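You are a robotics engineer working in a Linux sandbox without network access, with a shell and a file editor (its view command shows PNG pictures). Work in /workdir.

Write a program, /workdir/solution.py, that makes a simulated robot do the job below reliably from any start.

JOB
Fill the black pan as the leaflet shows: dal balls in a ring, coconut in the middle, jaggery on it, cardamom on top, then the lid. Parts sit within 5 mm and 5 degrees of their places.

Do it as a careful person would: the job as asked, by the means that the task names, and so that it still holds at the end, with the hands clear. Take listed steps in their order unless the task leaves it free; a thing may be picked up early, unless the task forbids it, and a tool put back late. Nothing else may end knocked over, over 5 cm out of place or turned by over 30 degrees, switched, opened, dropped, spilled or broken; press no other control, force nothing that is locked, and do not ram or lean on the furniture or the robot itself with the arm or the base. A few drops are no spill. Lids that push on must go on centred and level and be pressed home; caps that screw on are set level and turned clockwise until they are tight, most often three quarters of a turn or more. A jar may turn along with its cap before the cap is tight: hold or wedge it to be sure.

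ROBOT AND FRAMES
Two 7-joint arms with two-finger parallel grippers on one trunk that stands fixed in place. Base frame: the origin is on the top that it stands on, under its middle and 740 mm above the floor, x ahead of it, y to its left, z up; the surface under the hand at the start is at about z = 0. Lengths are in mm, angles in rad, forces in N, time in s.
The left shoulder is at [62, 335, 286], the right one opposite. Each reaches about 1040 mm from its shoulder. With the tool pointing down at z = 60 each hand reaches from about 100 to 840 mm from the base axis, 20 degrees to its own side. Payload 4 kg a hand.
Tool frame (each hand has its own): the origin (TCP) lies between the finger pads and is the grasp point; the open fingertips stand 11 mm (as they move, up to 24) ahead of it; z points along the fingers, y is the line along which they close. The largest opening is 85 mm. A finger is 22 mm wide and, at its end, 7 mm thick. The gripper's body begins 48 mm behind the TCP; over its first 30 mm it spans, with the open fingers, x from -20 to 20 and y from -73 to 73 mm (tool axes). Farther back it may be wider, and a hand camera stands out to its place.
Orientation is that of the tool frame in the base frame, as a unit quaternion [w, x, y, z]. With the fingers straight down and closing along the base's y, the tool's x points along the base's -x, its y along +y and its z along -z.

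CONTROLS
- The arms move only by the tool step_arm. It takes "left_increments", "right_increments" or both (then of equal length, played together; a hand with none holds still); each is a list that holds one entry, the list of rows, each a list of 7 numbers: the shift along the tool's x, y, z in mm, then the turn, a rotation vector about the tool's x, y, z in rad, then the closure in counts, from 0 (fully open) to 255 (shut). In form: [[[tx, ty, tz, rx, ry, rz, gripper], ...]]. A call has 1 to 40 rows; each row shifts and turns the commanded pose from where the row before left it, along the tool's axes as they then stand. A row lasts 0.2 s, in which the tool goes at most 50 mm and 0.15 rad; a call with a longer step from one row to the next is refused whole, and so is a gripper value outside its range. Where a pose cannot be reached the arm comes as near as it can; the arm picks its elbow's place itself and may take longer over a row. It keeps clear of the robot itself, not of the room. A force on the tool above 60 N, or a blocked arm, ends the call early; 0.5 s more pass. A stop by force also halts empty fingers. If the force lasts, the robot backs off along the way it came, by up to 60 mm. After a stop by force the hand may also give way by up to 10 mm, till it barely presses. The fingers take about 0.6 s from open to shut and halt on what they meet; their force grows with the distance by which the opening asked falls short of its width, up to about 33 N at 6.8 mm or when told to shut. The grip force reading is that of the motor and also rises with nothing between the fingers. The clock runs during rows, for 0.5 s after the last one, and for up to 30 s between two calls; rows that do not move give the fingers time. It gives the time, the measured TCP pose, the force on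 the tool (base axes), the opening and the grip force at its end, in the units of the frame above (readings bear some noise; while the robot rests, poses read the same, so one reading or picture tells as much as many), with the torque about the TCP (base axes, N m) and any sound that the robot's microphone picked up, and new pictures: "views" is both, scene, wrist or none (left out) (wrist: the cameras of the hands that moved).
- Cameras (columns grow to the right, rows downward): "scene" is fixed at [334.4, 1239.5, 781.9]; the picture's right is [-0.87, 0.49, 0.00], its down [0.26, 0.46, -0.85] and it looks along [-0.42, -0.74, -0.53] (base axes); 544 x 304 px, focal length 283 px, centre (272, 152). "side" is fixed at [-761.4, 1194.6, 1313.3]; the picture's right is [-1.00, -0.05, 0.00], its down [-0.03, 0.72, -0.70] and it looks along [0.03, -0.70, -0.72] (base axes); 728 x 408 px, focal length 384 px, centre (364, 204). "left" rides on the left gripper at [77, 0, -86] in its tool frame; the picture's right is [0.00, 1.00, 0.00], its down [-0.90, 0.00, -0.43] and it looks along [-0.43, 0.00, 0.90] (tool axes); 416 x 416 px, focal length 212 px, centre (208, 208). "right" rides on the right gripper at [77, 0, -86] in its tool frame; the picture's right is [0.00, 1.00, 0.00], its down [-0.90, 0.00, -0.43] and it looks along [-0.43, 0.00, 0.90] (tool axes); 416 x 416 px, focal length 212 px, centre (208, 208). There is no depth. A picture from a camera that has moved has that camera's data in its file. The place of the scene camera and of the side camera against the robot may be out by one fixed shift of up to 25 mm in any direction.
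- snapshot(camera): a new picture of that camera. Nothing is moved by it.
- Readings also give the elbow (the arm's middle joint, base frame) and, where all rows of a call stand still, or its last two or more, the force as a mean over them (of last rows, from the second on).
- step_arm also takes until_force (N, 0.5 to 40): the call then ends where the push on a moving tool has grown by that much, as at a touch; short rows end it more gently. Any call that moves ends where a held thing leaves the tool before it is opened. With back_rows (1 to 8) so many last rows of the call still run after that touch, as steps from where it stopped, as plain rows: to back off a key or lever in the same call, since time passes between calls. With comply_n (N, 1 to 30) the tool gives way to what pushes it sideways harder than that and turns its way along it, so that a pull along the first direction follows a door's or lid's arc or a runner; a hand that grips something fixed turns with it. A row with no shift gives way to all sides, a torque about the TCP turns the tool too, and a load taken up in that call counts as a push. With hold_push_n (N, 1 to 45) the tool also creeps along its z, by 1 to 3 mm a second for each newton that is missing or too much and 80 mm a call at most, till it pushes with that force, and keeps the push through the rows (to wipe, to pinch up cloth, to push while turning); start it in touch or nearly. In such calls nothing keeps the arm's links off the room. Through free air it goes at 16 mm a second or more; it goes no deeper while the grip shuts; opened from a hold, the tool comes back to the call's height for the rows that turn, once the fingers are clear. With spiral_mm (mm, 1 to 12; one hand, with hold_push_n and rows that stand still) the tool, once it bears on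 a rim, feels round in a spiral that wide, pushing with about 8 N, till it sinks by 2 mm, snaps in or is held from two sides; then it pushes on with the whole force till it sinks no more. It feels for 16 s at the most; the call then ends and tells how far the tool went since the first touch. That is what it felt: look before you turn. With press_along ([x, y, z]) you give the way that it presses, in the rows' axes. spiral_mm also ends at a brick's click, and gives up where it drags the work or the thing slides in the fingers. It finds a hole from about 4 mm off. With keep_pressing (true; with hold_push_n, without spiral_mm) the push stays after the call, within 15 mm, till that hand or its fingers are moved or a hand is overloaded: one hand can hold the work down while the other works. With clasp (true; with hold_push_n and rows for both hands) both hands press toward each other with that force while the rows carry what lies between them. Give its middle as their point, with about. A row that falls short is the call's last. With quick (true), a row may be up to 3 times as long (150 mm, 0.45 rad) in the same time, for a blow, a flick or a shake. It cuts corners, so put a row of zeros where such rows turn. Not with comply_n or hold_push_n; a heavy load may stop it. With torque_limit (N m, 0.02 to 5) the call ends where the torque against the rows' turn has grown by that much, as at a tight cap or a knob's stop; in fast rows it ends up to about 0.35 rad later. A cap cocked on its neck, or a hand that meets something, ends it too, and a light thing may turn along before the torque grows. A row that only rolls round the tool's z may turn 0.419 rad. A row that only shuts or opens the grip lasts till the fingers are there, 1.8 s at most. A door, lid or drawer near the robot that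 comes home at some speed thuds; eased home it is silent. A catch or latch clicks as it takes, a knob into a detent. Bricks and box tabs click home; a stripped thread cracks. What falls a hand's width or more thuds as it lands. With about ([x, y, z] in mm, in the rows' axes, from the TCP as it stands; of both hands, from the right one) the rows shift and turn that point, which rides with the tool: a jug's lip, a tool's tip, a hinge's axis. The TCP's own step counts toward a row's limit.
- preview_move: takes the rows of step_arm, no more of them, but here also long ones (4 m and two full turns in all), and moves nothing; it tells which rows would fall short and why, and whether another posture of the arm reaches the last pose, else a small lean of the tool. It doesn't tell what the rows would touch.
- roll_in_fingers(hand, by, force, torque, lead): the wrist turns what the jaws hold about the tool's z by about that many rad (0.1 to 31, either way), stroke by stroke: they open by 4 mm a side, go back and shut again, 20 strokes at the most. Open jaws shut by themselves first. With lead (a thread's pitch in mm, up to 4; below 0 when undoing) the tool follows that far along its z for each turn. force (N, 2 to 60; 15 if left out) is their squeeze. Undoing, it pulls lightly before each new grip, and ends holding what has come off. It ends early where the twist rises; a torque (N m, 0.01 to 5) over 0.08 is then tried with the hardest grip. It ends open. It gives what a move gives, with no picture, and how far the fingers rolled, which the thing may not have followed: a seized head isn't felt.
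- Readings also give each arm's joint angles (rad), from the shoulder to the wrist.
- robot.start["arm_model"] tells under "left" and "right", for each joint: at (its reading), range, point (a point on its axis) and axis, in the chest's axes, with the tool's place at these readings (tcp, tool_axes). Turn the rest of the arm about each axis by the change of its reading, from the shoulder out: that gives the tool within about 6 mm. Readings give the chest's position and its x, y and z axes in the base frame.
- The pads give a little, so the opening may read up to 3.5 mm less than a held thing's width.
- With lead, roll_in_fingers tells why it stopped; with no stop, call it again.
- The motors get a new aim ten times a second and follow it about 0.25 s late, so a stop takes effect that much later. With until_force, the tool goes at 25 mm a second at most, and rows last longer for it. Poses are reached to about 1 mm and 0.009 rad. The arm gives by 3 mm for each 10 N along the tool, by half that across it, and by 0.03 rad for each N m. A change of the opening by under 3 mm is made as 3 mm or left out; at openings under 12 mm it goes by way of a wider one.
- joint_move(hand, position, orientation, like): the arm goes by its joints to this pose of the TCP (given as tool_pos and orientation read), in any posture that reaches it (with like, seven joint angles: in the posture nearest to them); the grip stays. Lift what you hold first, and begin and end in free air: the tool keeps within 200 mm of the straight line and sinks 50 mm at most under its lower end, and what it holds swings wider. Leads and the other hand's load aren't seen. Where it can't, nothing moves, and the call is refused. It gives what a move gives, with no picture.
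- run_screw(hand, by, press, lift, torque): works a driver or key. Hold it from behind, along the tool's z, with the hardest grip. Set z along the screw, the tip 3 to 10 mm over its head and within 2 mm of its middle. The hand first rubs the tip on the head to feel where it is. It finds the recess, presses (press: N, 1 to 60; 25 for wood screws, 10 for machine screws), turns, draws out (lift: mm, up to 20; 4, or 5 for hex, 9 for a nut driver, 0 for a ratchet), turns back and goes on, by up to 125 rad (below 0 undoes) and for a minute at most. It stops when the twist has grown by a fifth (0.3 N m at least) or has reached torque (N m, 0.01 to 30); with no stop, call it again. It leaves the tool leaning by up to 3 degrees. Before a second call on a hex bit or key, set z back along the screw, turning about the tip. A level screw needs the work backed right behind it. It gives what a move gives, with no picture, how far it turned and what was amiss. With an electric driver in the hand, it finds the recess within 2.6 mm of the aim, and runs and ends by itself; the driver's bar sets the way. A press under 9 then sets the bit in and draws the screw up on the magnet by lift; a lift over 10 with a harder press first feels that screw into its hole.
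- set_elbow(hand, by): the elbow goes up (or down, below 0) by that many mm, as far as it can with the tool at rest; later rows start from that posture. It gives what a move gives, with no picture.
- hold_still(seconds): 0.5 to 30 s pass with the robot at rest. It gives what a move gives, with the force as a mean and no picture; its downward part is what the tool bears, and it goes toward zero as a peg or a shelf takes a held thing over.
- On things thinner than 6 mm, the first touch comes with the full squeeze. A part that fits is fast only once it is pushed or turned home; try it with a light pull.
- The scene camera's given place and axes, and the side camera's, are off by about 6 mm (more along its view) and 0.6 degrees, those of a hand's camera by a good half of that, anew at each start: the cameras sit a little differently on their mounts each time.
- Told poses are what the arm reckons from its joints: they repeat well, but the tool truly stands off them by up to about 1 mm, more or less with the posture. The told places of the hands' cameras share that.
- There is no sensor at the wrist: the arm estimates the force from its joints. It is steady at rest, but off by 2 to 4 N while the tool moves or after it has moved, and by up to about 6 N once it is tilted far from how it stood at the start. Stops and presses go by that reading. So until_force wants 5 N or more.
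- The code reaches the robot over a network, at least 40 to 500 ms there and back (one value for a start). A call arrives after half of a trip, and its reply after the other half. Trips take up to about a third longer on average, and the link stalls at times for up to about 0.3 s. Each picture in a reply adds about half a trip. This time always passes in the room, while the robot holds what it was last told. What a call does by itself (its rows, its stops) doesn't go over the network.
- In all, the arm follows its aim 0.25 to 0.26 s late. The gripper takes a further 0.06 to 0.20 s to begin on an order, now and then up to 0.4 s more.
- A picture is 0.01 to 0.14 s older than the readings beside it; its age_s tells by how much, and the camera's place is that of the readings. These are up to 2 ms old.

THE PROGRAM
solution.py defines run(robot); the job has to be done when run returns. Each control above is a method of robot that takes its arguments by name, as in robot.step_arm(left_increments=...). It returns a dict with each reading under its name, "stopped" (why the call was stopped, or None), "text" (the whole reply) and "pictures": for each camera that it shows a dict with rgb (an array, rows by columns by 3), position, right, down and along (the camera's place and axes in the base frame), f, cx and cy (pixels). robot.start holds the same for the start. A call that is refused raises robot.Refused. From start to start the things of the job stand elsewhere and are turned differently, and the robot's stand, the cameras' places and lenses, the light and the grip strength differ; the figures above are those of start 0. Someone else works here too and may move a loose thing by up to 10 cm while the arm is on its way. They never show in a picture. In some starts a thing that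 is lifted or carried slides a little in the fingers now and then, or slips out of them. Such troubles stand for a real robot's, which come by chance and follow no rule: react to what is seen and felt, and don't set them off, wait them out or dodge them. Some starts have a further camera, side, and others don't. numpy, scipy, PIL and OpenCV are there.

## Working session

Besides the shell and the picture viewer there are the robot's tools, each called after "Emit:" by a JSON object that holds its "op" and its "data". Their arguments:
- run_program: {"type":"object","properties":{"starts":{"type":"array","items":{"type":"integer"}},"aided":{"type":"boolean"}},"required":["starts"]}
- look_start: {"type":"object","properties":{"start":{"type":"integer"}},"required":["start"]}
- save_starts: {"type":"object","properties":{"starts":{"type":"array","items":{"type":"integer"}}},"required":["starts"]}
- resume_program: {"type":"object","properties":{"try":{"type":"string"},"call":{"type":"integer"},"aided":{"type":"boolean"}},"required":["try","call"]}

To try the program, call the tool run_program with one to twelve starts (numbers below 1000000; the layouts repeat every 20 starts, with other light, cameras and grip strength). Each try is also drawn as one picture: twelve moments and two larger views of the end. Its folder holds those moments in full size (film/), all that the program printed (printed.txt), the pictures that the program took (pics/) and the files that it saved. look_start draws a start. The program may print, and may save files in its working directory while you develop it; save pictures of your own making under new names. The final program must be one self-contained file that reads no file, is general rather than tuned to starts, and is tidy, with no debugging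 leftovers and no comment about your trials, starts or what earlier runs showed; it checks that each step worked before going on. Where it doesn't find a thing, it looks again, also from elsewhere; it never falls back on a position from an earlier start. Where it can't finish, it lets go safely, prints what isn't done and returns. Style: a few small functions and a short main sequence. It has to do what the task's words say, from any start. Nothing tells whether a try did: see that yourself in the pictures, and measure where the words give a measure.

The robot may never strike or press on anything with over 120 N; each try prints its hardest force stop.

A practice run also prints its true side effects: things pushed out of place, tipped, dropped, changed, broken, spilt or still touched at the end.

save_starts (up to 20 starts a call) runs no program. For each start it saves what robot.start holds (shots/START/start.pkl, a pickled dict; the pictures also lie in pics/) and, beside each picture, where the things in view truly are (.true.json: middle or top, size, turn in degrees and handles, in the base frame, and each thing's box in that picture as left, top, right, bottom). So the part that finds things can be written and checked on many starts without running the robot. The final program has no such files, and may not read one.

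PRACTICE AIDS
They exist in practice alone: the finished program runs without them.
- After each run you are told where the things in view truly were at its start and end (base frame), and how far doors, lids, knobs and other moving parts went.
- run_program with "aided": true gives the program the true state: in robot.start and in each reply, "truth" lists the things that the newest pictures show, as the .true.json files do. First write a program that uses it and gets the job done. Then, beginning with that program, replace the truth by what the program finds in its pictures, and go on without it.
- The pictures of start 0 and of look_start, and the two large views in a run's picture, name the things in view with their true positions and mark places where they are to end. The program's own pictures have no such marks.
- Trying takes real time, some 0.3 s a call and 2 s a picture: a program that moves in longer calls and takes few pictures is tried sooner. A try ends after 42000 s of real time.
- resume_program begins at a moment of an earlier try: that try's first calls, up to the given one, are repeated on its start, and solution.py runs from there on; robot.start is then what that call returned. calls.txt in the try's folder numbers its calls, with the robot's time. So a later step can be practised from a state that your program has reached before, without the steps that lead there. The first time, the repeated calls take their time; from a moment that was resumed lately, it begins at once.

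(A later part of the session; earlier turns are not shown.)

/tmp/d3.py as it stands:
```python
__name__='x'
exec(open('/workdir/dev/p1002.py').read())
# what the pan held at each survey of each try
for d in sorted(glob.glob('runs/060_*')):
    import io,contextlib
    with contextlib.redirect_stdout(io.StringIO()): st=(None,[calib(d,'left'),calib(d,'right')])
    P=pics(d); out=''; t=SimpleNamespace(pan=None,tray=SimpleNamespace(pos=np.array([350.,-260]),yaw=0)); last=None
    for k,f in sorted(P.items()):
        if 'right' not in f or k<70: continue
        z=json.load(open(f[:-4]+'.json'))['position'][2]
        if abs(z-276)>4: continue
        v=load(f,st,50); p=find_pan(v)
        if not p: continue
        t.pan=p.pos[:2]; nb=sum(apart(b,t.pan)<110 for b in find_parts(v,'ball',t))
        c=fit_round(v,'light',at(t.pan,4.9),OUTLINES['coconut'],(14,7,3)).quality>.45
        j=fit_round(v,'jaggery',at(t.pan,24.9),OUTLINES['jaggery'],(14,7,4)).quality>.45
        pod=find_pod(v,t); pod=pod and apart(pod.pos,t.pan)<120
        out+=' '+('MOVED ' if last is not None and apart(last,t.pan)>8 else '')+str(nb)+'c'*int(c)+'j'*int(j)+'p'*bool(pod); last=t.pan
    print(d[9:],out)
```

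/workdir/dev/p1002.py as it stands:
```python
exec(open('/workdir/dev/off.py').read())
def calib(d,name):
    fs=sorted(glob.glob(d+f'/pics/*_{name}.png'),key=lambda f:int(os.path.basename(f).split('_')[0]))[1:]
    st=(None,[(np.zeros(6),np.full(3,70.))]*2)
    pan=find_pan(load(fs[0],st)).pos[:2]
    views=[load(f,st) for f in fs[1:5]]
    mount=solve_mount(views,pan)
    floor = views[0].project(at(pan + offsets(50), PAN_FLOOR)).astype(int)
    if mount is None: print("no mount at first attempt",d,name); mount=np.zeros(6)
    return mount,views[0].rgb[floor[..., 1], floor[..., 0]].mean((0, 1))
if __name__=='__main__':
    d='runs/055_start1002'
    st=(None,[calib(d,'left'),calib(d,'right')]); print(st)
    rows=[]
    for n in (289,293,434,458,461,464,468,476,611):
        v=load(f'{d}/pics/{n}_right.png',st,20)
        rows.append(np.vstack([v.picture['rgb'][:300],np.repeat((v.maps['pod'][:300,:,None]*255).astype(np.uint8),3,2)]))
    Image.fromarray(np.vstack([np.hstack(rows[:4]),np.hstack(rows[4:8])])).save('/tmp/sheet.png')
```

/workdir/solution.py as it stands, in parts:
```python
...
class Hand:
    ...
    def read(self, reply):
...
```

View /tmp/sheet.png

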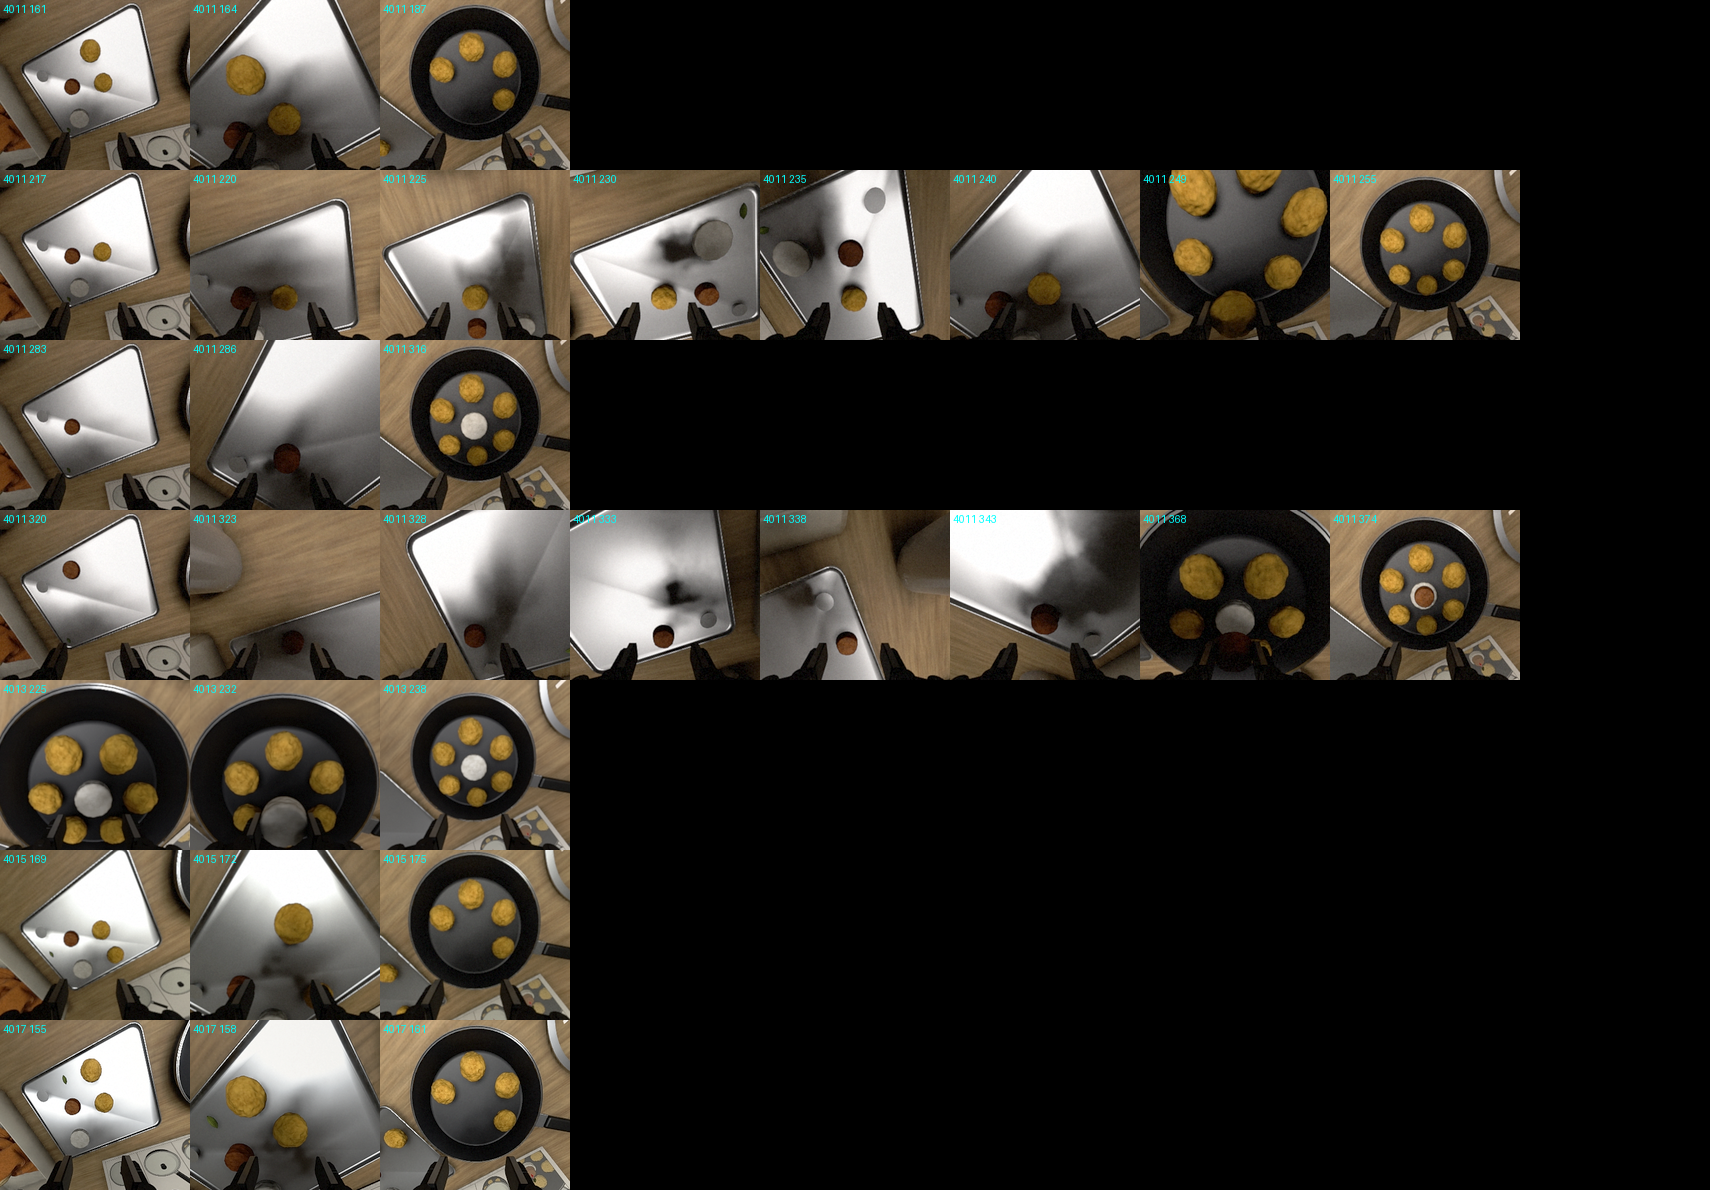

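```bash
cd /workdir && cp solution.py dev/final_060.py && md5sum solution.py && grep -n "#" solution.py | grep -v "# -----" | cut -c1-170; grep -n "print(\|open(\|truth\|pickle\|import " solution.py
```

```text
acc0fcc5802e40d343ed1d4aa48d6578  solution.py
17:# The leaflet's layout, about the pan's middle and from the direction of its handle.
21:# Shapes are lists of (radius, height) rings.
23:LID_RADIUS, LID_LYING, LID_SEATED, KNOB_GRIP = 120.5, 10.5, 53, 57.5  # the lid's place is the middle of its steel ring
26:PARTS = {  # grip: the opening at which the pads press lightly, with the force squeeze; tips: their height over the base
32:OUTLINES = {  # the shapes as the cameras show them: the jaggery's dark foot looks narrower than it is
34:LONGEST_REACH = 715  # from the shoulder, with the fingers down
35:NEAR, NEAR_ENOUGH = 3.2, 4.4  # measured miss allowed for a part just set down, and for one that was accepted
259:        glare = ramp(self.rgb.max(-1), 175, 205)  # where the picture is blown out, its colours are false
472:        axis = -axis  # a ball that comes to rest on a slant has its base uppermost
487:    if 35 < weight.sum() * .4 ** 2 < 260 and np.average(tint, weights=weight) > 3:  # grain on black has no tint
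671:            if kind == 'jaggery':  # its sharpest edge is the one against the white coconut
815:        swing = rad(41) if kind == 'ball' and lying.tilt > rad(118) else min(lying.tilt, rad(64))  # from rest to rest
1018:    pieces = np.cumsum(abs(np.diff(edge, prepend=edge[0])) > .5)  # a jump in the edge is the side of a finger
6:from collections import Counter
7:from itertools import chain, islice, product
8:from types import SimpleNamespace
10:import cv2
11:import numpy as np
12:from scipy.optimize import least_squares
13:from scipy.spatial.transform import Rotation
1213:        print(f'Not done: {", ".join(STEPS[table.step:])} ({reason}).')
```

Emit:
{"op": "run_program", "data": {"starts": [5000,5002,5004,5006,5008,5010,5012,5014,5016,5018]}}

```text
start 5000: the program ran to its end; ended at 945 s after 500 calls; force stops 0; side effects: none; picture: runs/061_start5000/film.png
truly, at the start (base frame, mm): black puran pan middle [403.0, 67.0, 25.0], turned -90.0 degrees; dal ball middle [274.0, -159.0, 21.0], turned 88.0 degrees; dal ball middle [272.0, -234.0, 21.0], turned 138.0 degrees; dal ball middle [349.0, -161.0, 21.0], turned -172.0 degrees; dal ball middle [347.0, -236.0, 21.0], turned -122.0 degrees; dal ball middle [424.0, -164.0, 21.0], turned -72.0 degrees; dal ball middle [422.0, -239.0, 21.0], turned -22.0 degrees; coconut cake middle [408.0, -339.0, 14.0], turned 88.0 degrees; jaggery block middle [322.0, -313.0, 15.0], turned 88.0 degrees; glass lid middle [357.0, 322.0, 34.0], turned -90.0 degrees; puran leaflet middle [644.0, -96.0, 133.0], turned -90.0 degrees; orange t-shirt middle [378.0, -568.0, 36.0], its own corners (two of the hem, then the upper outer ends) [[373.0, -489.0, 5.0], [381.0, -561.0, 5.0], [279.0,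 -617.0, 5.0], [454.0, -513.0, 5.0]], the middle of its top edge [355.0, -652.0, 9.0], 21% lying open; ingredient tray middle [346.0, -261.0, 9.0], turned -92.0 degrees; washing basket middle [368.0, -565.0, 40.0], turned -180.0 degrees
truly, at the end (base frame, mm): black puran pan middle [404.0, 67.0, 25.0], turned -90.0 degrees; dal ball middle [430.0, 65.0, 22.0], turned 117.0 degrees; dal ball middle [308.0, -3.0, 22.0], turned -163.0 degrees; dal ball middle [369.0, 101.0, 22.0], turned 142.0 degrees; dal ball middle [369.0, -39.0, 22.0], turned -167.0 degrees; dal ball middle [310.0, 66.0, 22.0], turned -98.0 degrees; dal ball middle [427.0, -2.0, 22.0], turned -24.0 degrees; coconut cake middle [369.0, 33.0, 15.0], turned 69.0 degrees; jaggery block middle [368.0, 32.0, 36.0], turned 134.0 degrees; glass lid middle [371.0, 30.0, 76.0], turned -88.0 degrees; orange t-shirt middle [378.0, -568.0, 36.0], its own corners (two of the hem, then the upper outer ends) [[373.0, -489.0, 5.0], [381.0, -561.0, 5.0], [279.0, -617.0, 5.0], [454.0, -513.0, 5.0]], the middle of its top edge [355.0, -652.0, 9.0], 21% lying open; washing basket middle [368.0, -565.0, 40.0], turned -180.0 degrees; red napkin middle [393.0, 579.0, 15.0], its own corners [[360.0, 550.0, 1.0], [303.0, 609.0, 7.0], [362.0, 640.0, 3.0], [485.0, 483.0, 1.0]], 33% lying open; ingredient tray middle [349.0, -262.0, 9.0], turned -92.0 degrees

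start 5002: the program ran to its end; ended at 886 s after 465 calls; force stops 0; side effects: none; picture: runs/061_start5002/film.png
truly, at the start (base frame, mm): black puran pan middle [402.0, 64.0, 25.0], turned -91.0 degrees; dal ball middle [283.0, -160.0, 21.0], turned 90.0 degrees; dal ball middle [283.0, -235.0, 21.0], turned 140.0 degrees; dal ball middle [358.0, -160.0, 21.0], turned -170.0 degrees; dal ball middle [358.0, -235.0, 21.0], turned -120.0 degrees; dal ball middle [433.0, -160.0, 21.0], turned -70.0 degrees; dal ball middle [433.0, -235.0, 21.0], turned -20.0 degrees; coconut cake middle [423.0, -335.0, 14.0], turned 90.0 degrees; jaggery block middle [336.0, -312.0, 15.0], turned 90.0 degrees; large cardamom middle [334.0, -381.0, 8.0], turned 141.0 degrees; glass lid middle [360.0, 319.0, 34.0], turned -91.0 degrees; ingredient tray middle [358.0, -260.0, 9.0], turned -90.0 degrees; puran leaflet middle [640.0, -104.0, 133.0], turned -91.0 degrees; orange t-shirt middle [378.0, -568.0, 36.0], its own corners (two of the hem, then the upper outer ends) [[373.0, -489.0, 5.0], [381.0, -561.0, 5.0], [279.0, -617.0, 5.0], [454.0, -513.0, 5.0]], the middle of its top edge [355.0, -652.0, 9.0], 21% lying open; washing basket middle [368.0, -565.0, 40.0], turned -180.0 degrees
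truly, at the end (base frame, mm): black puran pan middle [402.0, 63.0, 25.0], turned -91.0 degrees; dal ball middle [367.0, 98.0, 22.0], turned -3.0 degrees; dal ball middle [365.0, -39.0, 22.0], turned 80.0 degrees; dal ball middle [305.0, 64.0, 22.0], turned -152.0 degrees; dal ball middle [425.0, -7.0, 22.0], turned -96.0 degrees; dal ball middle [425.0, 64.0, 22.0], turned -47.0 degrees; dal ball middle [305.0, -4.0, 22.0], turned 38.0 degrees; coconut cake middle [364.0, 30.0, 15.0], turned 80.0 degrees; jaggery block middle [366.0, 28.0, 36.0], turned 137.0 degrees; glass lid middle [365.0, 27.0, 76.0], turned -90.0 degrees; orange t-shirt middle [378.0, -568.0, 36.0], its own corners (two of the hem, then the upper outer ends) [[373.0, -489.0, 5.0], [381.0, -561.0, 5.0], [279.0, -617.0, 5.0], [454.0, -513.0, 5.0]], the middle of its top edge [355.0, -652.0, 9.0], 21% lying open; washing basket middle [368.0, -565.0, 40.0], turned -180.0 degrees; red napkin middle [393.0, 579.0, 15.0], its own corners [[360.0, 550.0, 1.0], [303.0, 609.0, 7.0], [362.0, 640.0, 3.0], [485.0, 483.0, 1.0]], 33% lying open; ingredient tray middle [358.0, -260.0, 9.0], turned -90.0 degrees

start 5004: the program ran to its end; ended at 628 s after 350 calls; force stops 0; side effects: none; picture: runs/061_start5004/film.png
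truly, at the start (base frame, mm): black puran pan middle [358.0, 113.0, 25.0], turned -90.0 degrees; dal ball middle [226.0, -115.0, 21.0], turned 90.0 degrees; dal ball middle [225.0, -190.0, 21.0], turned 140.0 degrees; dal ball middle [301.0, -115.0, 21.0], turned -170.0 degrees; dal ball middle [300.0, -190.0, 21.0], turned -120.0 degrees; dal ball middle [376.0, -116.0, 21.0], turned -70.0 degrees; dal ball middle [375.0, -191.0, 21.0], turned -20.0 degrees; coconut cake middle [365.0, -291.0, 14.0], turned 90.0 degrees; jaggery block middle [278.0, -267.0, 15.0], turned 90.0 degrees; large cardamom middle [324.0, -372.0, 9.0], turned 2.0 degrees; glass lid middle [315.0, 368.0, 34.0], turned -90.0 degrees; puran leaflet middle [596.0, -54.0, 133.0], turned -90.0 degrees; ingredient tray middle [300.0, -215.0, 9.0], turned -90.0 degrees; orange t-shirt middle [328.0, -518.0, 36.0], its own corners (two of the hem, then the upper outer ends) [[323.0, -439.0, 5.0], [331.0, -511.0, 5.0], [229.0, -567.0, 5.0], [404.0, -463.0, 5.0]], the middle of its top edge [305.0, -602.0, 9.0], 21% lying open; washing basket middle [318.0, -515.0, 40.0], turned -180.0 degrees
truly, at the end (base frame, mm): black puran pan middle [358.0, 113.0, 25.0], turned -90.0 degrees; dal ball middle [383.0, 112.0, 22.0], turned 122.0 degrees; dal ball middle [262.0, 44.0, 22.0], turned 161.0 degrees; dal ball middle [323.0, 148.0, 22.0], turned 149.0 degrees; dal ball middle [322.0, 8.0, 22.0], turned -168.0 degrees; dal ball middle [262.0, 112.0, 22.0], turned -99.0 degrees; dal ball middle [381.0, 44.0, 22.0], turned -25.0 degrees; coconut cake middle [321.0, 78.0, 15.0], turned 139.0 degrees; jaggery block middle [322.0, 78.0, 36.0], turned 91.0 degrees; glass lid middle [322.0, 79.0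, 76.0], turned -91.0 degrees; orange t-shirt middle [328.0, -518.0, 36.0], its own corners (two of the hem, then the upper outer ends) [[323.0, -439.0, 5.0], [331.0, -511.0, 5.0], [229.0, -567.0, 5.0], [404.0, -463.0, 5.0]], the middle of its top edge [305.0, -602.0, 9.0], 21% lying open; washing basket middle [318.0, -515.0, 40.0], turned -180.0 degrees; red napkin middle [343.0, 629.0, 15.0], its own corners [[310.0, 600.0, 1.0], [253.0, 659.0, 7.0], [312.0, 690.0, 3.0], [435.0, 533.0, 1.0]], 33% lying open; ingredient tray middle [302.0, -215.0, 9.0], turned -91.0 degrees

start 5006: the program ran to its end; ended at 651 s after 343 calls; force stops 0; side effects: none; picture: runs/061_start5006/film.png
truly, at the start (base frame, mm): black puran pan middle [403.0, 85.0, 25.0], turned -90.0 degrees; dal ball middle [267.0, -168.0, 21.0], turned 94.0 degrees; dal ball middle [273.0, -243.0, 21.0], turned 144.0 degrees; dal ball middle [341.0, -162.0, 21.0], turned -166.0 degrees; dal ball middle [347.0, -237.0, 21.0], turned -116.0 degrees; dal ball middle [416.0, -156.0, 21.0], turned -66.0 degrees; dal ball middle [422.0, -231.0, 21.0], turned -16.0 degrees; coconut cake middle [420.0, -332.0, 14.0], turned 94.0 degrees; jaggery block middle [331.0, -316.0, 15.0], turned 94.0 degrees; glass lid middle [358.0, 340.0, 34.0], turned -90.0 degrees; puran leaflet middle [643.0, -80.0, 133.0], turned -90.0 degrees; orange t-shirt middle [378.0, -568.0, 36.0], its own corners (two of the hem, then the upper outer ends) [[373.0, -489.0, 5.0], [381.0, -561.0, 5.0], [279.0, -617.0, 5.0], [454.0, -513.0, 5.0]], the middle of its top edge [355.0, -652.0, 9.0], 21% lying open; ingredient tray middle [349.0, -262.0, 9.0], turned -86.0 degrees; washing basket middle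 [368.0, -565.0, 40.0], turned -180.0 degrees
truly, at the end (base frame, mm): black puran pan middle [403.0, 85.0, 25.0], turned -90.0 degrees; dal ball middle [308.0, 86.0, 22.0], turned 66.0 degrees; dal ball middle [427.0, 17.0, 22.0], turned 136.0 degrees; dal ball middle [368.0, 119.0, 22.0], turned 150.0 degrees; dal ball middle [368.0, -17.0, 22.0], turned -157.0 degrees; dal ball middle [428.0, 83.0, 22.0], turned -43.0 degrees; dal ball middle [307.0, 14.0, 22.0], turned 43.0 degrees; coconut cake middle [368.0, 50.0, 15.0], turned 145.0 degrees; jaggery block middle [368.0, 49.0, 36.0], turned 142.0 degrees; glass lid middle [368.0, 52.0, 76.0], turned -90.0 degrees; orange t-shirt middle [378.0, -568.0, 36.0], its own corners (two of the hem, then the upper outer ends) [[373.0, -489.0, 5.0], [381.0, -561.0, 5.0], [279.0, -617.0, 5.0], [454.0, -513.0, 5.0]], the middle of its top edge [355.0, -652.0, 9.0], 21% lying open; washing basket middle [368.0, -565.0, 40.0], turned -180.0 degrees; red napkin middle [393.0, 579.0, 15.0], its own corners [[360.0, 550.0, 1.0], [303.0, 609.0, 7.0], [362.0, 640.0, 3.0], [485.0, 483.0, 1.0]], 33% lying open; ingredient tray middle [349.0, -262.0, 9.0], turned -86.0 degrees

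start 5008: the program ran to its end; ended at 717 s after 384 calls; force stops 0; side effects: none; picture: runs/061_start5008/film.png
truly, at the start (base frame, mm): black puran pan middle [411.0, 118.0, 25.0], turned -92.0 degrees; dal ball middle [286.0, -121.0, 21.0], turned 89.0 degrees; dal ball middle [284.0, -196.0, 21.0], turned 139.0 degrees; dal ball middle [361.0, -123.0, 21.0], turned -171.0 degrees; dal ball middle [359.0, -198.0, 21.0], turned -121.0 degrees; dal ball middle [436.0, -125.0, 21.0], turned -71.0 degrees; dal ball middle [434.0, -200.0, 21.0], turned -21.0 degrees; coconut cake middle [422.0, -299.0, 14.0], turned 89.0 degrees; jaggery block middle [336.0, -275.0, 15.0], turned 89.0 degrees; large cardamom middle [288.0, -303.0, 8.0], turned -110.0 degrees; glass lid middle [373.0, 374.0, 34.0], turned -92.0 degrees; puran leaflet middle [647.0, -53.0, 133.0], turned -92.0 degrees; ingredient tray middle [359.0, -223.0, 9.0], turned -91.0 degrees; orange t-shirt middle [378.0, -518.0, 36.0], its own corners (two of the hem, then the upper outer ends) [[373.0, -439.0, 5.0], [381.0, -511.0, 5.0], [279.0, -567.0, 5.0], [454.0, -463.0, 5.0]], the middle of its top edge [355.0, -602.0, 9.0], 21% lying open; washing basket middle [368.0, -515.0, 40.0], turned -180.0 degrees
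truly, at the end (base frame, mm): black puran pan middle [411.0, 118.0, 25.0], turned -92.0 degrees; dal ball middle [437.0, 116.0, 22.0], turned 116.0 degrees; dal ball middle [314.0, 49.0, 22.0], turned -156.0 degrees; dal ball middle [376.0, 153.0, 22.0], turned 151.0 degrees; dal ball middle [374.0, 15.0, 22.0], turned -168.0 degrees; dal ball middle [318.0, 119.0, 22.0], turned -60.0 degrees; dal ball middle [435.0, 48.0, 22.0], turned -15.0 degrees; coconut cake middle [375.0, 85.0, 15.0], turned 107.0 degrees; jaggery block middle [375.0, 84.0, 36.0], turned 130.0 degrees; glass lid middle [376.0, 82.0, 76.0], turned -92.0 degrees; orange t-shirt middle [378.0, -518.0, 36.0], its own corners (two of the hem, then the upper outer ends) [[373.0, -439.0, 5.0], [381.0, -511.0, 5.0], [279.0, -567.0, 5.0], [454.0, -463.0, 5.0]], the middle of its top edge [355.0, -602.0, 9.0], 21% lying open; washing basket middle [368.0, -515.0, 40.0], turned -180.0 degrees; red napkin middle [393.0, 629.0, 15.0], its own corners [[360.0, 600.0, 1.0], [303.0, 659.0, 7.0], [362.0, 690.0, 3.0], [485.0, 533.0, 1.0]], 33% lying open; ingredient tray middle [359.0, -223.0, 9.0], turned -91.0 degrees

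start 5010: the program ran to its end; ended at 879 s after 460 calls; force stops 0; side effects: none; picture: runs/061_start5010/film.png
truly, at the start (base frame, mm): black puran pan middle [411.0, 124.0, 25.0], turned -90.0 degrees; dal ball middle [283.0, -110.0, 21.0], turned 90.0 degrees; dal ball middle [283.0, -185.0, 21.0], turned 140.0 degrees; dal ball middle [358.0, -110.0, 21.0], turned -170.0 degrees; dal ball middle [358.0, -185.0, 21.0], turned -120.0 degrees; dal ball middle [433.0, -110.0, 21.0], turned -70.0 degrees; dal ball middle [433.0, -185.0, 21.0], turned -20.0 degrees; coconut cake middle [423.0, -285.0, 14.0], turned 90.0 degrees; jaggery block middle [336.0, -262.0, 15.0], turned 90.0 degrees; glass lid middle [366.0, 379.0, 34.0], turned -90.0 degrees; ingredient tray middle [358.0, -210.0, 9.0], turned -90.0 degrees; puran leaflet middle [651.0, -41.0, 133.0], turned -90.0 degrees; orange t-shirt middle [377.0, -518.0, 36.0], its own corners (two of the hem, then the upper outer ends) [[373.0, -439.0, 5.0], [381.0, -511.0, 5.0], [279.0, -567.0, 5.0], [454.0, -463.0, 5.0]], the middle of its top edge [355.0, -602.0, 9.0], 21% lying open; washing basket middle [368.0, -515.0, 40.0], turned 180.0 degrees
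truly, at the end (base frame, mm): black puran pan middle [411.0, 124.0, 25.0], turned -90.0 degrees; dal ball middle [376.0, 161.0, 22.0], turned 2.0 degrees; dal ball middle [436.0, 56.0, 22.0], turned 142.0 degrees; dal ball middle [316.0, 125.0, 22.0], turned -145.0 degrees; dal ball middle [377.0, 22.0, 22.0], turned -168.0 degrees; dal ball middle [435.0, 125.0, 22.0], turned -10.0 degrees; dal ball middle [317.0, 55.0, 22.0], turned 44.0 degrees; coconut cake middle [377.0, 89.0, 15.0], turned 134.0 degrees; jaggery block middle [377.0, 89.0, 36.0], turned 128.0 degrees; glass lid middle [376.0, 89.0, 76.0], turned -90.0 degrees; orange t-shirt middle [377.0, -518.0, 36.0], its own corners (two of the hem, then the upper outer ends) [[373.0, -439.0, 5.0], [381.0, -511.0, 5.0], [279.0, -567.0, 5.0], [454.0, -463.0, 5.0]], the middle of its top edge [355.0, -602.0, 9.0], 21% lying open; washing basket middle [368.0, -515.0, 40.0], turned 180.0 degrees; red napkin middle [393.0, 629.0, 15.0], its own corners [[360.0, 599.0, 1.0], [303.0, 659.0, 7.0], [362.0, 690.0, 3.0], [485.0, 533.0, 1.0]], 33% lying open; ingredient tray middle [359.0, -209.0, 9.0], turned -90.0 degrees

start 5012: the program ran to its end; ended at 647 s after 324 calls; force stops 0; side effects: none; picture: runs/061_start5012/film.png
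truly, at the start (base frame, mm): black puran pan middle [360.0, 151.0, 25.0], turned -92.0 degrees; dal ball middle [213.0, -111.0, 21.0], turned 95.0 degrees; dal ball middle [220.0, -186.0, 21.0], turned 145.0 degrees; dal ball middle [288.0, -104.0, 21.0], turned -165.0 degrees; dal ball middle [295.0, -179.0, 21.0], turned -115.0 degrees; dal ball middle [363.0, -98.0, 21.0], turned -65.0 degrees; dal ball middle [369.0, -173.0, 21.0], turned -15.0 degrees; coconut cake middle [368.0, -273.0, 14.0], turned 95.0 degrees; jaggery block middle [280.0, -258.0, 15.0], turned 95.0 degrees; large cardamom middle [313.0, -330.0, 8.0], turned 10.0 degrees; glass lid middle [323.0, 407.0, 34.0], turned -92.0 degrees; puran leaflet middle [596.0, -21.0, 133.0], turned -92.0 degrees; ingredient tray middle [297.0, -204.0, 9.0], turned -85.0 degrees
truly, at the end (base frame, mm): black puran pan middle [360.0, 151.0, 25.0], turned -92.0 degrees; dal ball middle [266.0, 153.0, 22.0], turned 68.0 degrees; dal ball middle [384.0, 79.0, 22.0], turned 95.0 degrees; dal ball middle [326.0, 186.0, 22.0], turned 154.0 degrees; dal ball middle [323.0, 48.0, 22.0], turned -172.0 degrees; dal ball middle [386.0, 147.0, 22.0], turned -35.0 degrees; dal ball middle [262.0, 82.0, 22.0], turned 42.0 degrees; coconut cake middle [324.0, 116.0, 15.0], turned 133.0 degrees; jaggery block middle [323.0, 115.0, 36.0], turned 136.0 degrees; glass lid middle [325.0, 116.0, 76.0], turned -92.0 degrees; orange t-shirt middle [327.0, -518.0, 36.0], its own corners (two of the hem, then the upper outer ends) [[323.0, -439.0, 5.0], [331.0, -511.0, 5.0], [229.0, -567.0, 5.0], [404.0, -463.0, 5.0]], the middle of its top edge [305.0, -602.0, 9.0], 21% lying open; washing basket middle [318.0, -515.0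, 40.0], turned 180.0 degrees; red napkin middle [343.0, 629.0, 15.0], its own corners [[310.0, 599.0, 1.0], [253.0, 659.0, 7.0], [312.0, 690.0, 3.0], [435.0, 533.0, 1.0]], 33% lying open; ingredient tray middle [297.0, -204.0, 9.0], turned -85.0 degrees

start 5014: the program ran to its end; ended at 887 s after 475 calls; force stops 0; side effects: none; picture: runs/061_start5014/film.png
truly, at the start (base frame, mm): black puran pan middle [410.0, 65.0, 25.0], turned -90.0 degrees; dal ball middle [283.0, -160.0, 21.0], turned 90.0 degrees; dal ball middle [283.0, -235.0, 21.0], turned 140.0 degrees; dal ball middle [358.0, -160.0, 21.0], turned -170.0 degrees; dal ball middle [358.0, -235.0, 21.0], turned -120.0 degrees; dal ball middle [433.0, -160.0, 21.0], turned -70.0 degrees; dal ball middle [433.0, -235.0, 21.0], turned -20.0 degrees; coconut cake middle [423.0, -335.0, 14.0], turned 90.0 degrees; jaggery block middle [336.0, -312.0, 15.0], turned 90.0 degrees; large cardamom middle [335.0, -422.0, 4.0], turned 112.0 degrees; glass lid middle [365.0, 320.0, 34.0], turned -90.0 degrees; puran leaflet middle [651.0, -99.0, 133.0], turned -90.0 degrees; ingredient tray middle [358.0, -260.0, 9.0], turned -90.0 degrees; orange t-shirt middle [378.0, -568.0, 36.0], its own corners (two of the hem, then the upper outer ends) [[373.0, -489.0, 5.0], [381.0, -561.0, 5.0], [279.0, -617.0, 5.0], [454.0, -513.0, 5.0]], the middle of its top edge [355.0, -652.0, 9.0], 21% lying open; washing basket middle [368.0, -565.0, 40.0], turned -180.0 degrees
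truly, at the end (base frame, mm): black puran pan middle [356.0, 119.0, 25.0], turned -89.0 degrees; dal ball middle [261.0, 115.0, 22.0], turned 98.0 degrees; dal ball middle [323.0, 15.0, 22.0], turned 89.0 degrees; dal ball middle [319.0, 152.0, 22.0], turned 152.0 degrees; dal ball middle [381.0, 51.0, 22.0], turned -98.0 degrees; dal ball middle [380.0, 119.0, 22.0], turned -40.0 degrees; dal ball middle [262.0, 48.0, 22.0], turned 47.0 degrees; coconut cake middle [321.0, 84.0, 15.0], turned 137.0 degrees; jaggery block middle [319.0, 84.0, 36.0], turned 145.0 degrees; glass lid middle [321.0, 82.0, 76.0], turned -90.0 degrees; orange t-shirt middle [378.0, -568.0, 36.0], its own corners (two of the hem, then the upper outer ends) [[373.0, -489.0, 5.0], [381.0, -561.0, 5.0], [279.0, -617.0, 5.0], [454.0, -513.0, 5.0]], the middle of its top edge [355.0, -652.0, 9.0], 21% lying open; washing basket middle [368.0, -565.0, 40.0], turned -180.0 degrees; red napkin middle [393.0, 579.0, 15.0], its own corners [[360.0, 550.0, 1.0], [303.0, 609.0, 7.0], [362.0, 640.0, 3.0], [485.0, 483.0, 1.0]], 33% lying open; ingredient tray middle [360.0, -259.0, 9.0], turned -91.0 degrees

start 5016: the program ran to its end; ended at 958 s after 463 calls; force stops 0; side effects: none; picture: runs/061_start5016/film.png
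truly, at the start (base frame, mm): black puran pan middle [338.0, 203.0, 25.0], turned -91.0 degrees; dal ball middle [233.0, -60.0, 21.0], turned 90.0 degrees; dal ball middle [233.0, -135.0, 21.0], turned 140.0 degrees; dal ball middle [308.0, -60.0, 21.0], turned -170.0 degrees; dal ball middle [308.0, -135.0, 21.0], turned -120.0 degrees; dal ball middle [383.0, -60.0, 21.0], turned -70.0 degrees; dal ball middle [383.0, -135.0, 21.0], turned -20.0 degrees; coconut cake middle [373.0, -235.0, 14.0], turned 90.0 degrees; jaggery block middle [286.0, -212.0, 15.0], turned 90.0 degrees; large cardamom middle [251.0, -321.0, 4.0], turned 73.0 degrees; glass lid middle [298.0, 459.0, 34.0], turned -91.0 degrees; puran leaflet middle [574.0, 33.0, 133.0], turned -91.0 degrees; ingredient tray middle [308.0, -160.0, 9.0], turned -90.0 degrees; orange t-shirt middle [327.0, -468.0, 36.0], its own corners (two of the hem, then the upper outer ends) [[323.0, -389.0, 5.0], [331.0, -461.0, 5.0], [229.0, -517.0, 5.0], [404.0, -413.0, 5.0]], the middle of its top edge [305.0, -552.0, 9.0], 21% lying open
truly, at the end (base frame, mm): black puran pan middle [338.0, 203.0, 25.0], turned -91.0 degrees; dal ball middle [363.0, 200.0, 22.0], turned 113.0 degrees; dal ball middle [241.0, 133.0, 22.0], turned -172.0 degrees; dal ball middle [242.0, 204.0, 22.0], turned -147.0 degrees; dal ball middle [302.0, 101.0, 22.0], turned -177.0 degrees; dal ball middle [305.0, 238.0, 22.0], turned -123.0 degrees; dal ball middle [360.0, 132.0, 22.0], turned -14.0 degrees; coconut cake middle [301.0, 168.0, 15.0], turned 107.0 degrees; jaggery block middle [302.0, 168.0, 36.0], turned 126.0 degrees; glass lid middle [305.0, 167.0, 76.0], turned -91.0 degrees; orange t-shirt middle [327.0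, -468.0, 36.0], its own corners (two of the hem, then the upper outer ends) [[323.0, -389.0, 5.0], [331.0, -461.0, 5.0], [229.0, -517.0, 5.0], [404.0, -413.0, 5.0]], the middle of its top edge [305.0, -552.0, 9.0], 21% lying open; washing basket middle [318.0, -465.0, 40.0], turned 180.0 degrees; red napkin middle [343.0, 679.0, 15.0], its own corners [[310.0, 649.0, 1.0], [253.0, 709.0, 7.0], [312.0, 740.0, 3.0], [435.0, 583.0, 1.0]], 33% lying open; ingredient tray middle [308.0, -158.0, 9.0], turned -90.0 degrees

start 5018: the program ran to its end; ended at 751 s after 374 calls; force stops 0; side effects: none; picture: runs/061_start5018/film.png
truly, at the start (base frame, mm): black puran pan middle [409.0, 74.0, 25.0], turned -90.0 degrees; dal ball middle [283.0, -160.0, 21.0], turned 90.0 degrees; dal ball middle [283.0, -235.0, 21.0], turned 140.0 degrees; dal ball middle [358.0, -160.0, 21.0], turned -170.0 degrees; dal ball middle [358.0, -235.0, 21.0], turned -120.0 degrees; dal ball middle [433.0, -160.0, 21.0], turned -70.0 degrees; dal ball middle [433.0, -235.0, 21.0], turned -20.0 degrees; coconut cake middle [423.0, -335.0, 14.0], turned 90.0 degrees; jaggery block middle [336.0, -312.0, 15.0], turned 90.0 degrees; large cardamom middle [414.0, -397.0, 9.0], turned 164.0 degrees; glass lid middle [366.0, 330.0, 34.0], turned -90.0 degrees; ingredient tray middle [358.0, -260.0, 9.0], turned -90.0 degrees; orange t-shirt middle [378.0, -568.0, 36.0], its own corners (two of the hem, then the upper outer ends) [[373.0, -489.0, 5.0], [381.0, -561.0, 5.0], [279.0, -617.0, 5.0], [454.0, -513.0, 5.0]], the middle of its top edge [355.0, -652.0, 9.0], 21% lying open; washing basket middle [368.0, -565.0, 40.0], turned -180.0 degrees; puran leaflet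 middle [648.0, -92.0, 133.0], turned -90.0 degrees
truly, at the end (base frame, mm): black puran pan middle [409.0, 74.0, 25.0], turned -90.0 degrees; dal ball middle [434.0, 75.0, 22.0], turned 150.0 degrees; dal ball middle [312.0, 7.0, 22.0], turned -161.0 degrees; dal ball middle [375.0, 110.0, 22.0], turned 145.0 degrees; dal ball middle [373.0, -29.0, 22.0], turned -164.0 degrees; dal ball middle [314.0, 76.0, 22.0], turned -96.0 degrees; dal ball middle [433.0, 5.0, 22.0], turned -13.0 degrees; coconut cake middle [373.0, 44.0, 15.0], turned 70.0 degrees; jaggery block middle [375.0, 43.0, 36.0], turned 136.0 degrees; glass lid middle [373.0, 39.0, 76.0], turned -90.0 degrees; orange t-shirt middle [378.0, -568.0, 36.0], its own corners (two of the hem, then the upper outer ends) [[373.0, -489.0, 5.0], [381.0, -561.0, 5.0], [279.0, -617.0, 5.0], [454.0, -513.0, 5.0]], the middle of its top edge [355.0, -652.0, 9.0], 21% lying open; washing basket middle [368.0, -565.0, 40.0], turned -180.0 degrees; red napkin middle [393.0, 579.0, 15.0], its own corners [[360.0, 550.0, 1.0], [303.0, 609.0, 7.0], [362.0, 640.0, 3.0], [485.0, 483.0, 1.0]], 33% lying open; ingredient tray middle [358.0, -260.0, 9.0], turned -90.0 degrees
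```

```bash
cd /workdir && md5sum solution.py dev/final_060.py runs/061_start5000/solution.py runs/060_start4001/solution.py && python3 - <<'EOF'
s=open('/tmp/c2.py').read()
i=s.index('END={'); j=s.index('cols=[]')
new='''END={5000:((404,67,-90),[(430,65),(308,-3),(369,101),(369,-39),(310,66),(427,-2)],(369,33),(368,32),(371,30)),
5002:((402,63,-91),[(367,98),(365,-39),(305,64),(425,-7),(425,64),(305,-4)],(364,30),(366,28),(365,27)),
5004:((358,113,-90),[(383,112),(262,44),(323,148),(322,8),(262,112),(381,44)],(321,78),(322,78),(322,79)),
5006:((403,85,-90),[(308,86),(427,17),(368,119),(368,-17),(428,83),(307,14)],(368,50),(368,49),(368,52)),
5008:((411,118,-92),[(437,116),(314,49),(376,153),(374,15),(318,119),(435,48)],(375,85),(375,84),(376,82)),
5010:((411,124,-90),[(376,161),(436,56),(316,125),(377,22),(435,125),(317,55)],(377,89),(377,89),(376,89)),
5012:((360,151,-92),[(266,153),(384,79),(326,186),(323,48),(386,147),(262,82)],(324,116),(323,115),(325,116)),
5014:((356,119,-89),[(261,115),(323,15),(319,152),(381,51),(380,119),(262,48)],(321,84),(319,84),(321,82)),
5016:((338,203,-91),[(363,200),(241,133),(242,204),(302,101),(305,238),(360,132)],(301,168),(302,168),(305,167)),
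5018:((409,74,-90),[(434,75),(312,7),(375,110),(373,-29),(314,76),(433,5)],(373,44),(375,43),(373,39))}
'''
open('/tmp/c4.py','w').write((s[:i]+new+s[j:]).replace('059_','061_'))
EOF
python3 /tmp/c4.py; sed "s/060_/061_/" /tmp/d3.py > /tmp/d4.py; python3 /tmp/d4.py; cat runs/061_*/printed.txt | wc -c
```

```text
acc0fcc5802e40d343ed1d4aa48d6578  solution.py
acc0fcc5802e40d343ed1d4aa48d6578  dev/final_060.py
acc0fcc5802e40d343ed1d4aa48d6578  runs/061_start5000/solution.py
acc0fcc5802e40d343ed1d4aa48d6578  runs/060_start4001/solution.py
5000 balls max 2.0 coconut 1.0 jaggery 1.0 lid 2.8 pod 1.9 mm -0.5 deg
5002 balls max 2.6 coconut 2.8 jaggery 0.7 lid 2.1 pod 4.1 mm 0.7 deg
5004 balls max 1.8 coconut 2.0 jaggery 1.0 lid 1.4 pod 2.7 mm 0.2 deg
5006 balls max 2.0 coconut 0.0 jaggery 1.0 lid 2.0 pod 1.9 mm -0.6 deg
5008 balls max 2.9 coconut 0.8 jaggery 0.3 lid 2.5 pod 2.5 mm 0.8 deg
5010 balls max 3.0 coconut 1.0 jaggery 1.0 lid 0.0 pod 1.4 mm 1.0 deg
5012 balls max 3.0 coconut 1.3 jaggery 2.4 lid 1.7 pod 3.1 mm -0.1 deg
no mount at first attempt runs/061_start5014 left
5014 balls max 1.9 coconut 0.9 jaggery 2.7 lid 1.5 pod 2.8 mm 1.1 deg
5016 balls max 2.4 coconut 1.5 jaggery 0.7 lid 3.1 pod 3.2 mm 0.8 deg
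5018 balls max 3.4 coconut 5.1 jaggery 4.1 lid 1.0 pod 2.3 mm -0.7 deg
start5000  1 2 3 4 5 6 6c 6cj 6cj 6cj 6cj 6cjp
start5002  1 2 3 4 5 6 6c 6cj 6cjp 6cjp 6cjp
start5004  1 2 3 4 5 6 6c 6cj 6cj 6cjp
start5006  1 2 3 4 5 6 6c 6cj 6cjp
start5008  1 2 3 4 5 6 6c 6cj 6cj 6cjp
start5010  1 2 3 4 5 6 6c 6cj 6cj 6cj 6cjp 6cjp
start5012  1 2 3 4 5 6 6c 6cj 6cjp
start5014  0 1 2 3 4 5 6 6c 6cj 6cj 6cj 6cjp
start5016  1 2 3 4 4 4 5 6 6c 6cj 6cj 6cj 6cjp
start5018  1 2 3 4 5 6 6c 6cj 6cj 6cjp 6cjp
0
```

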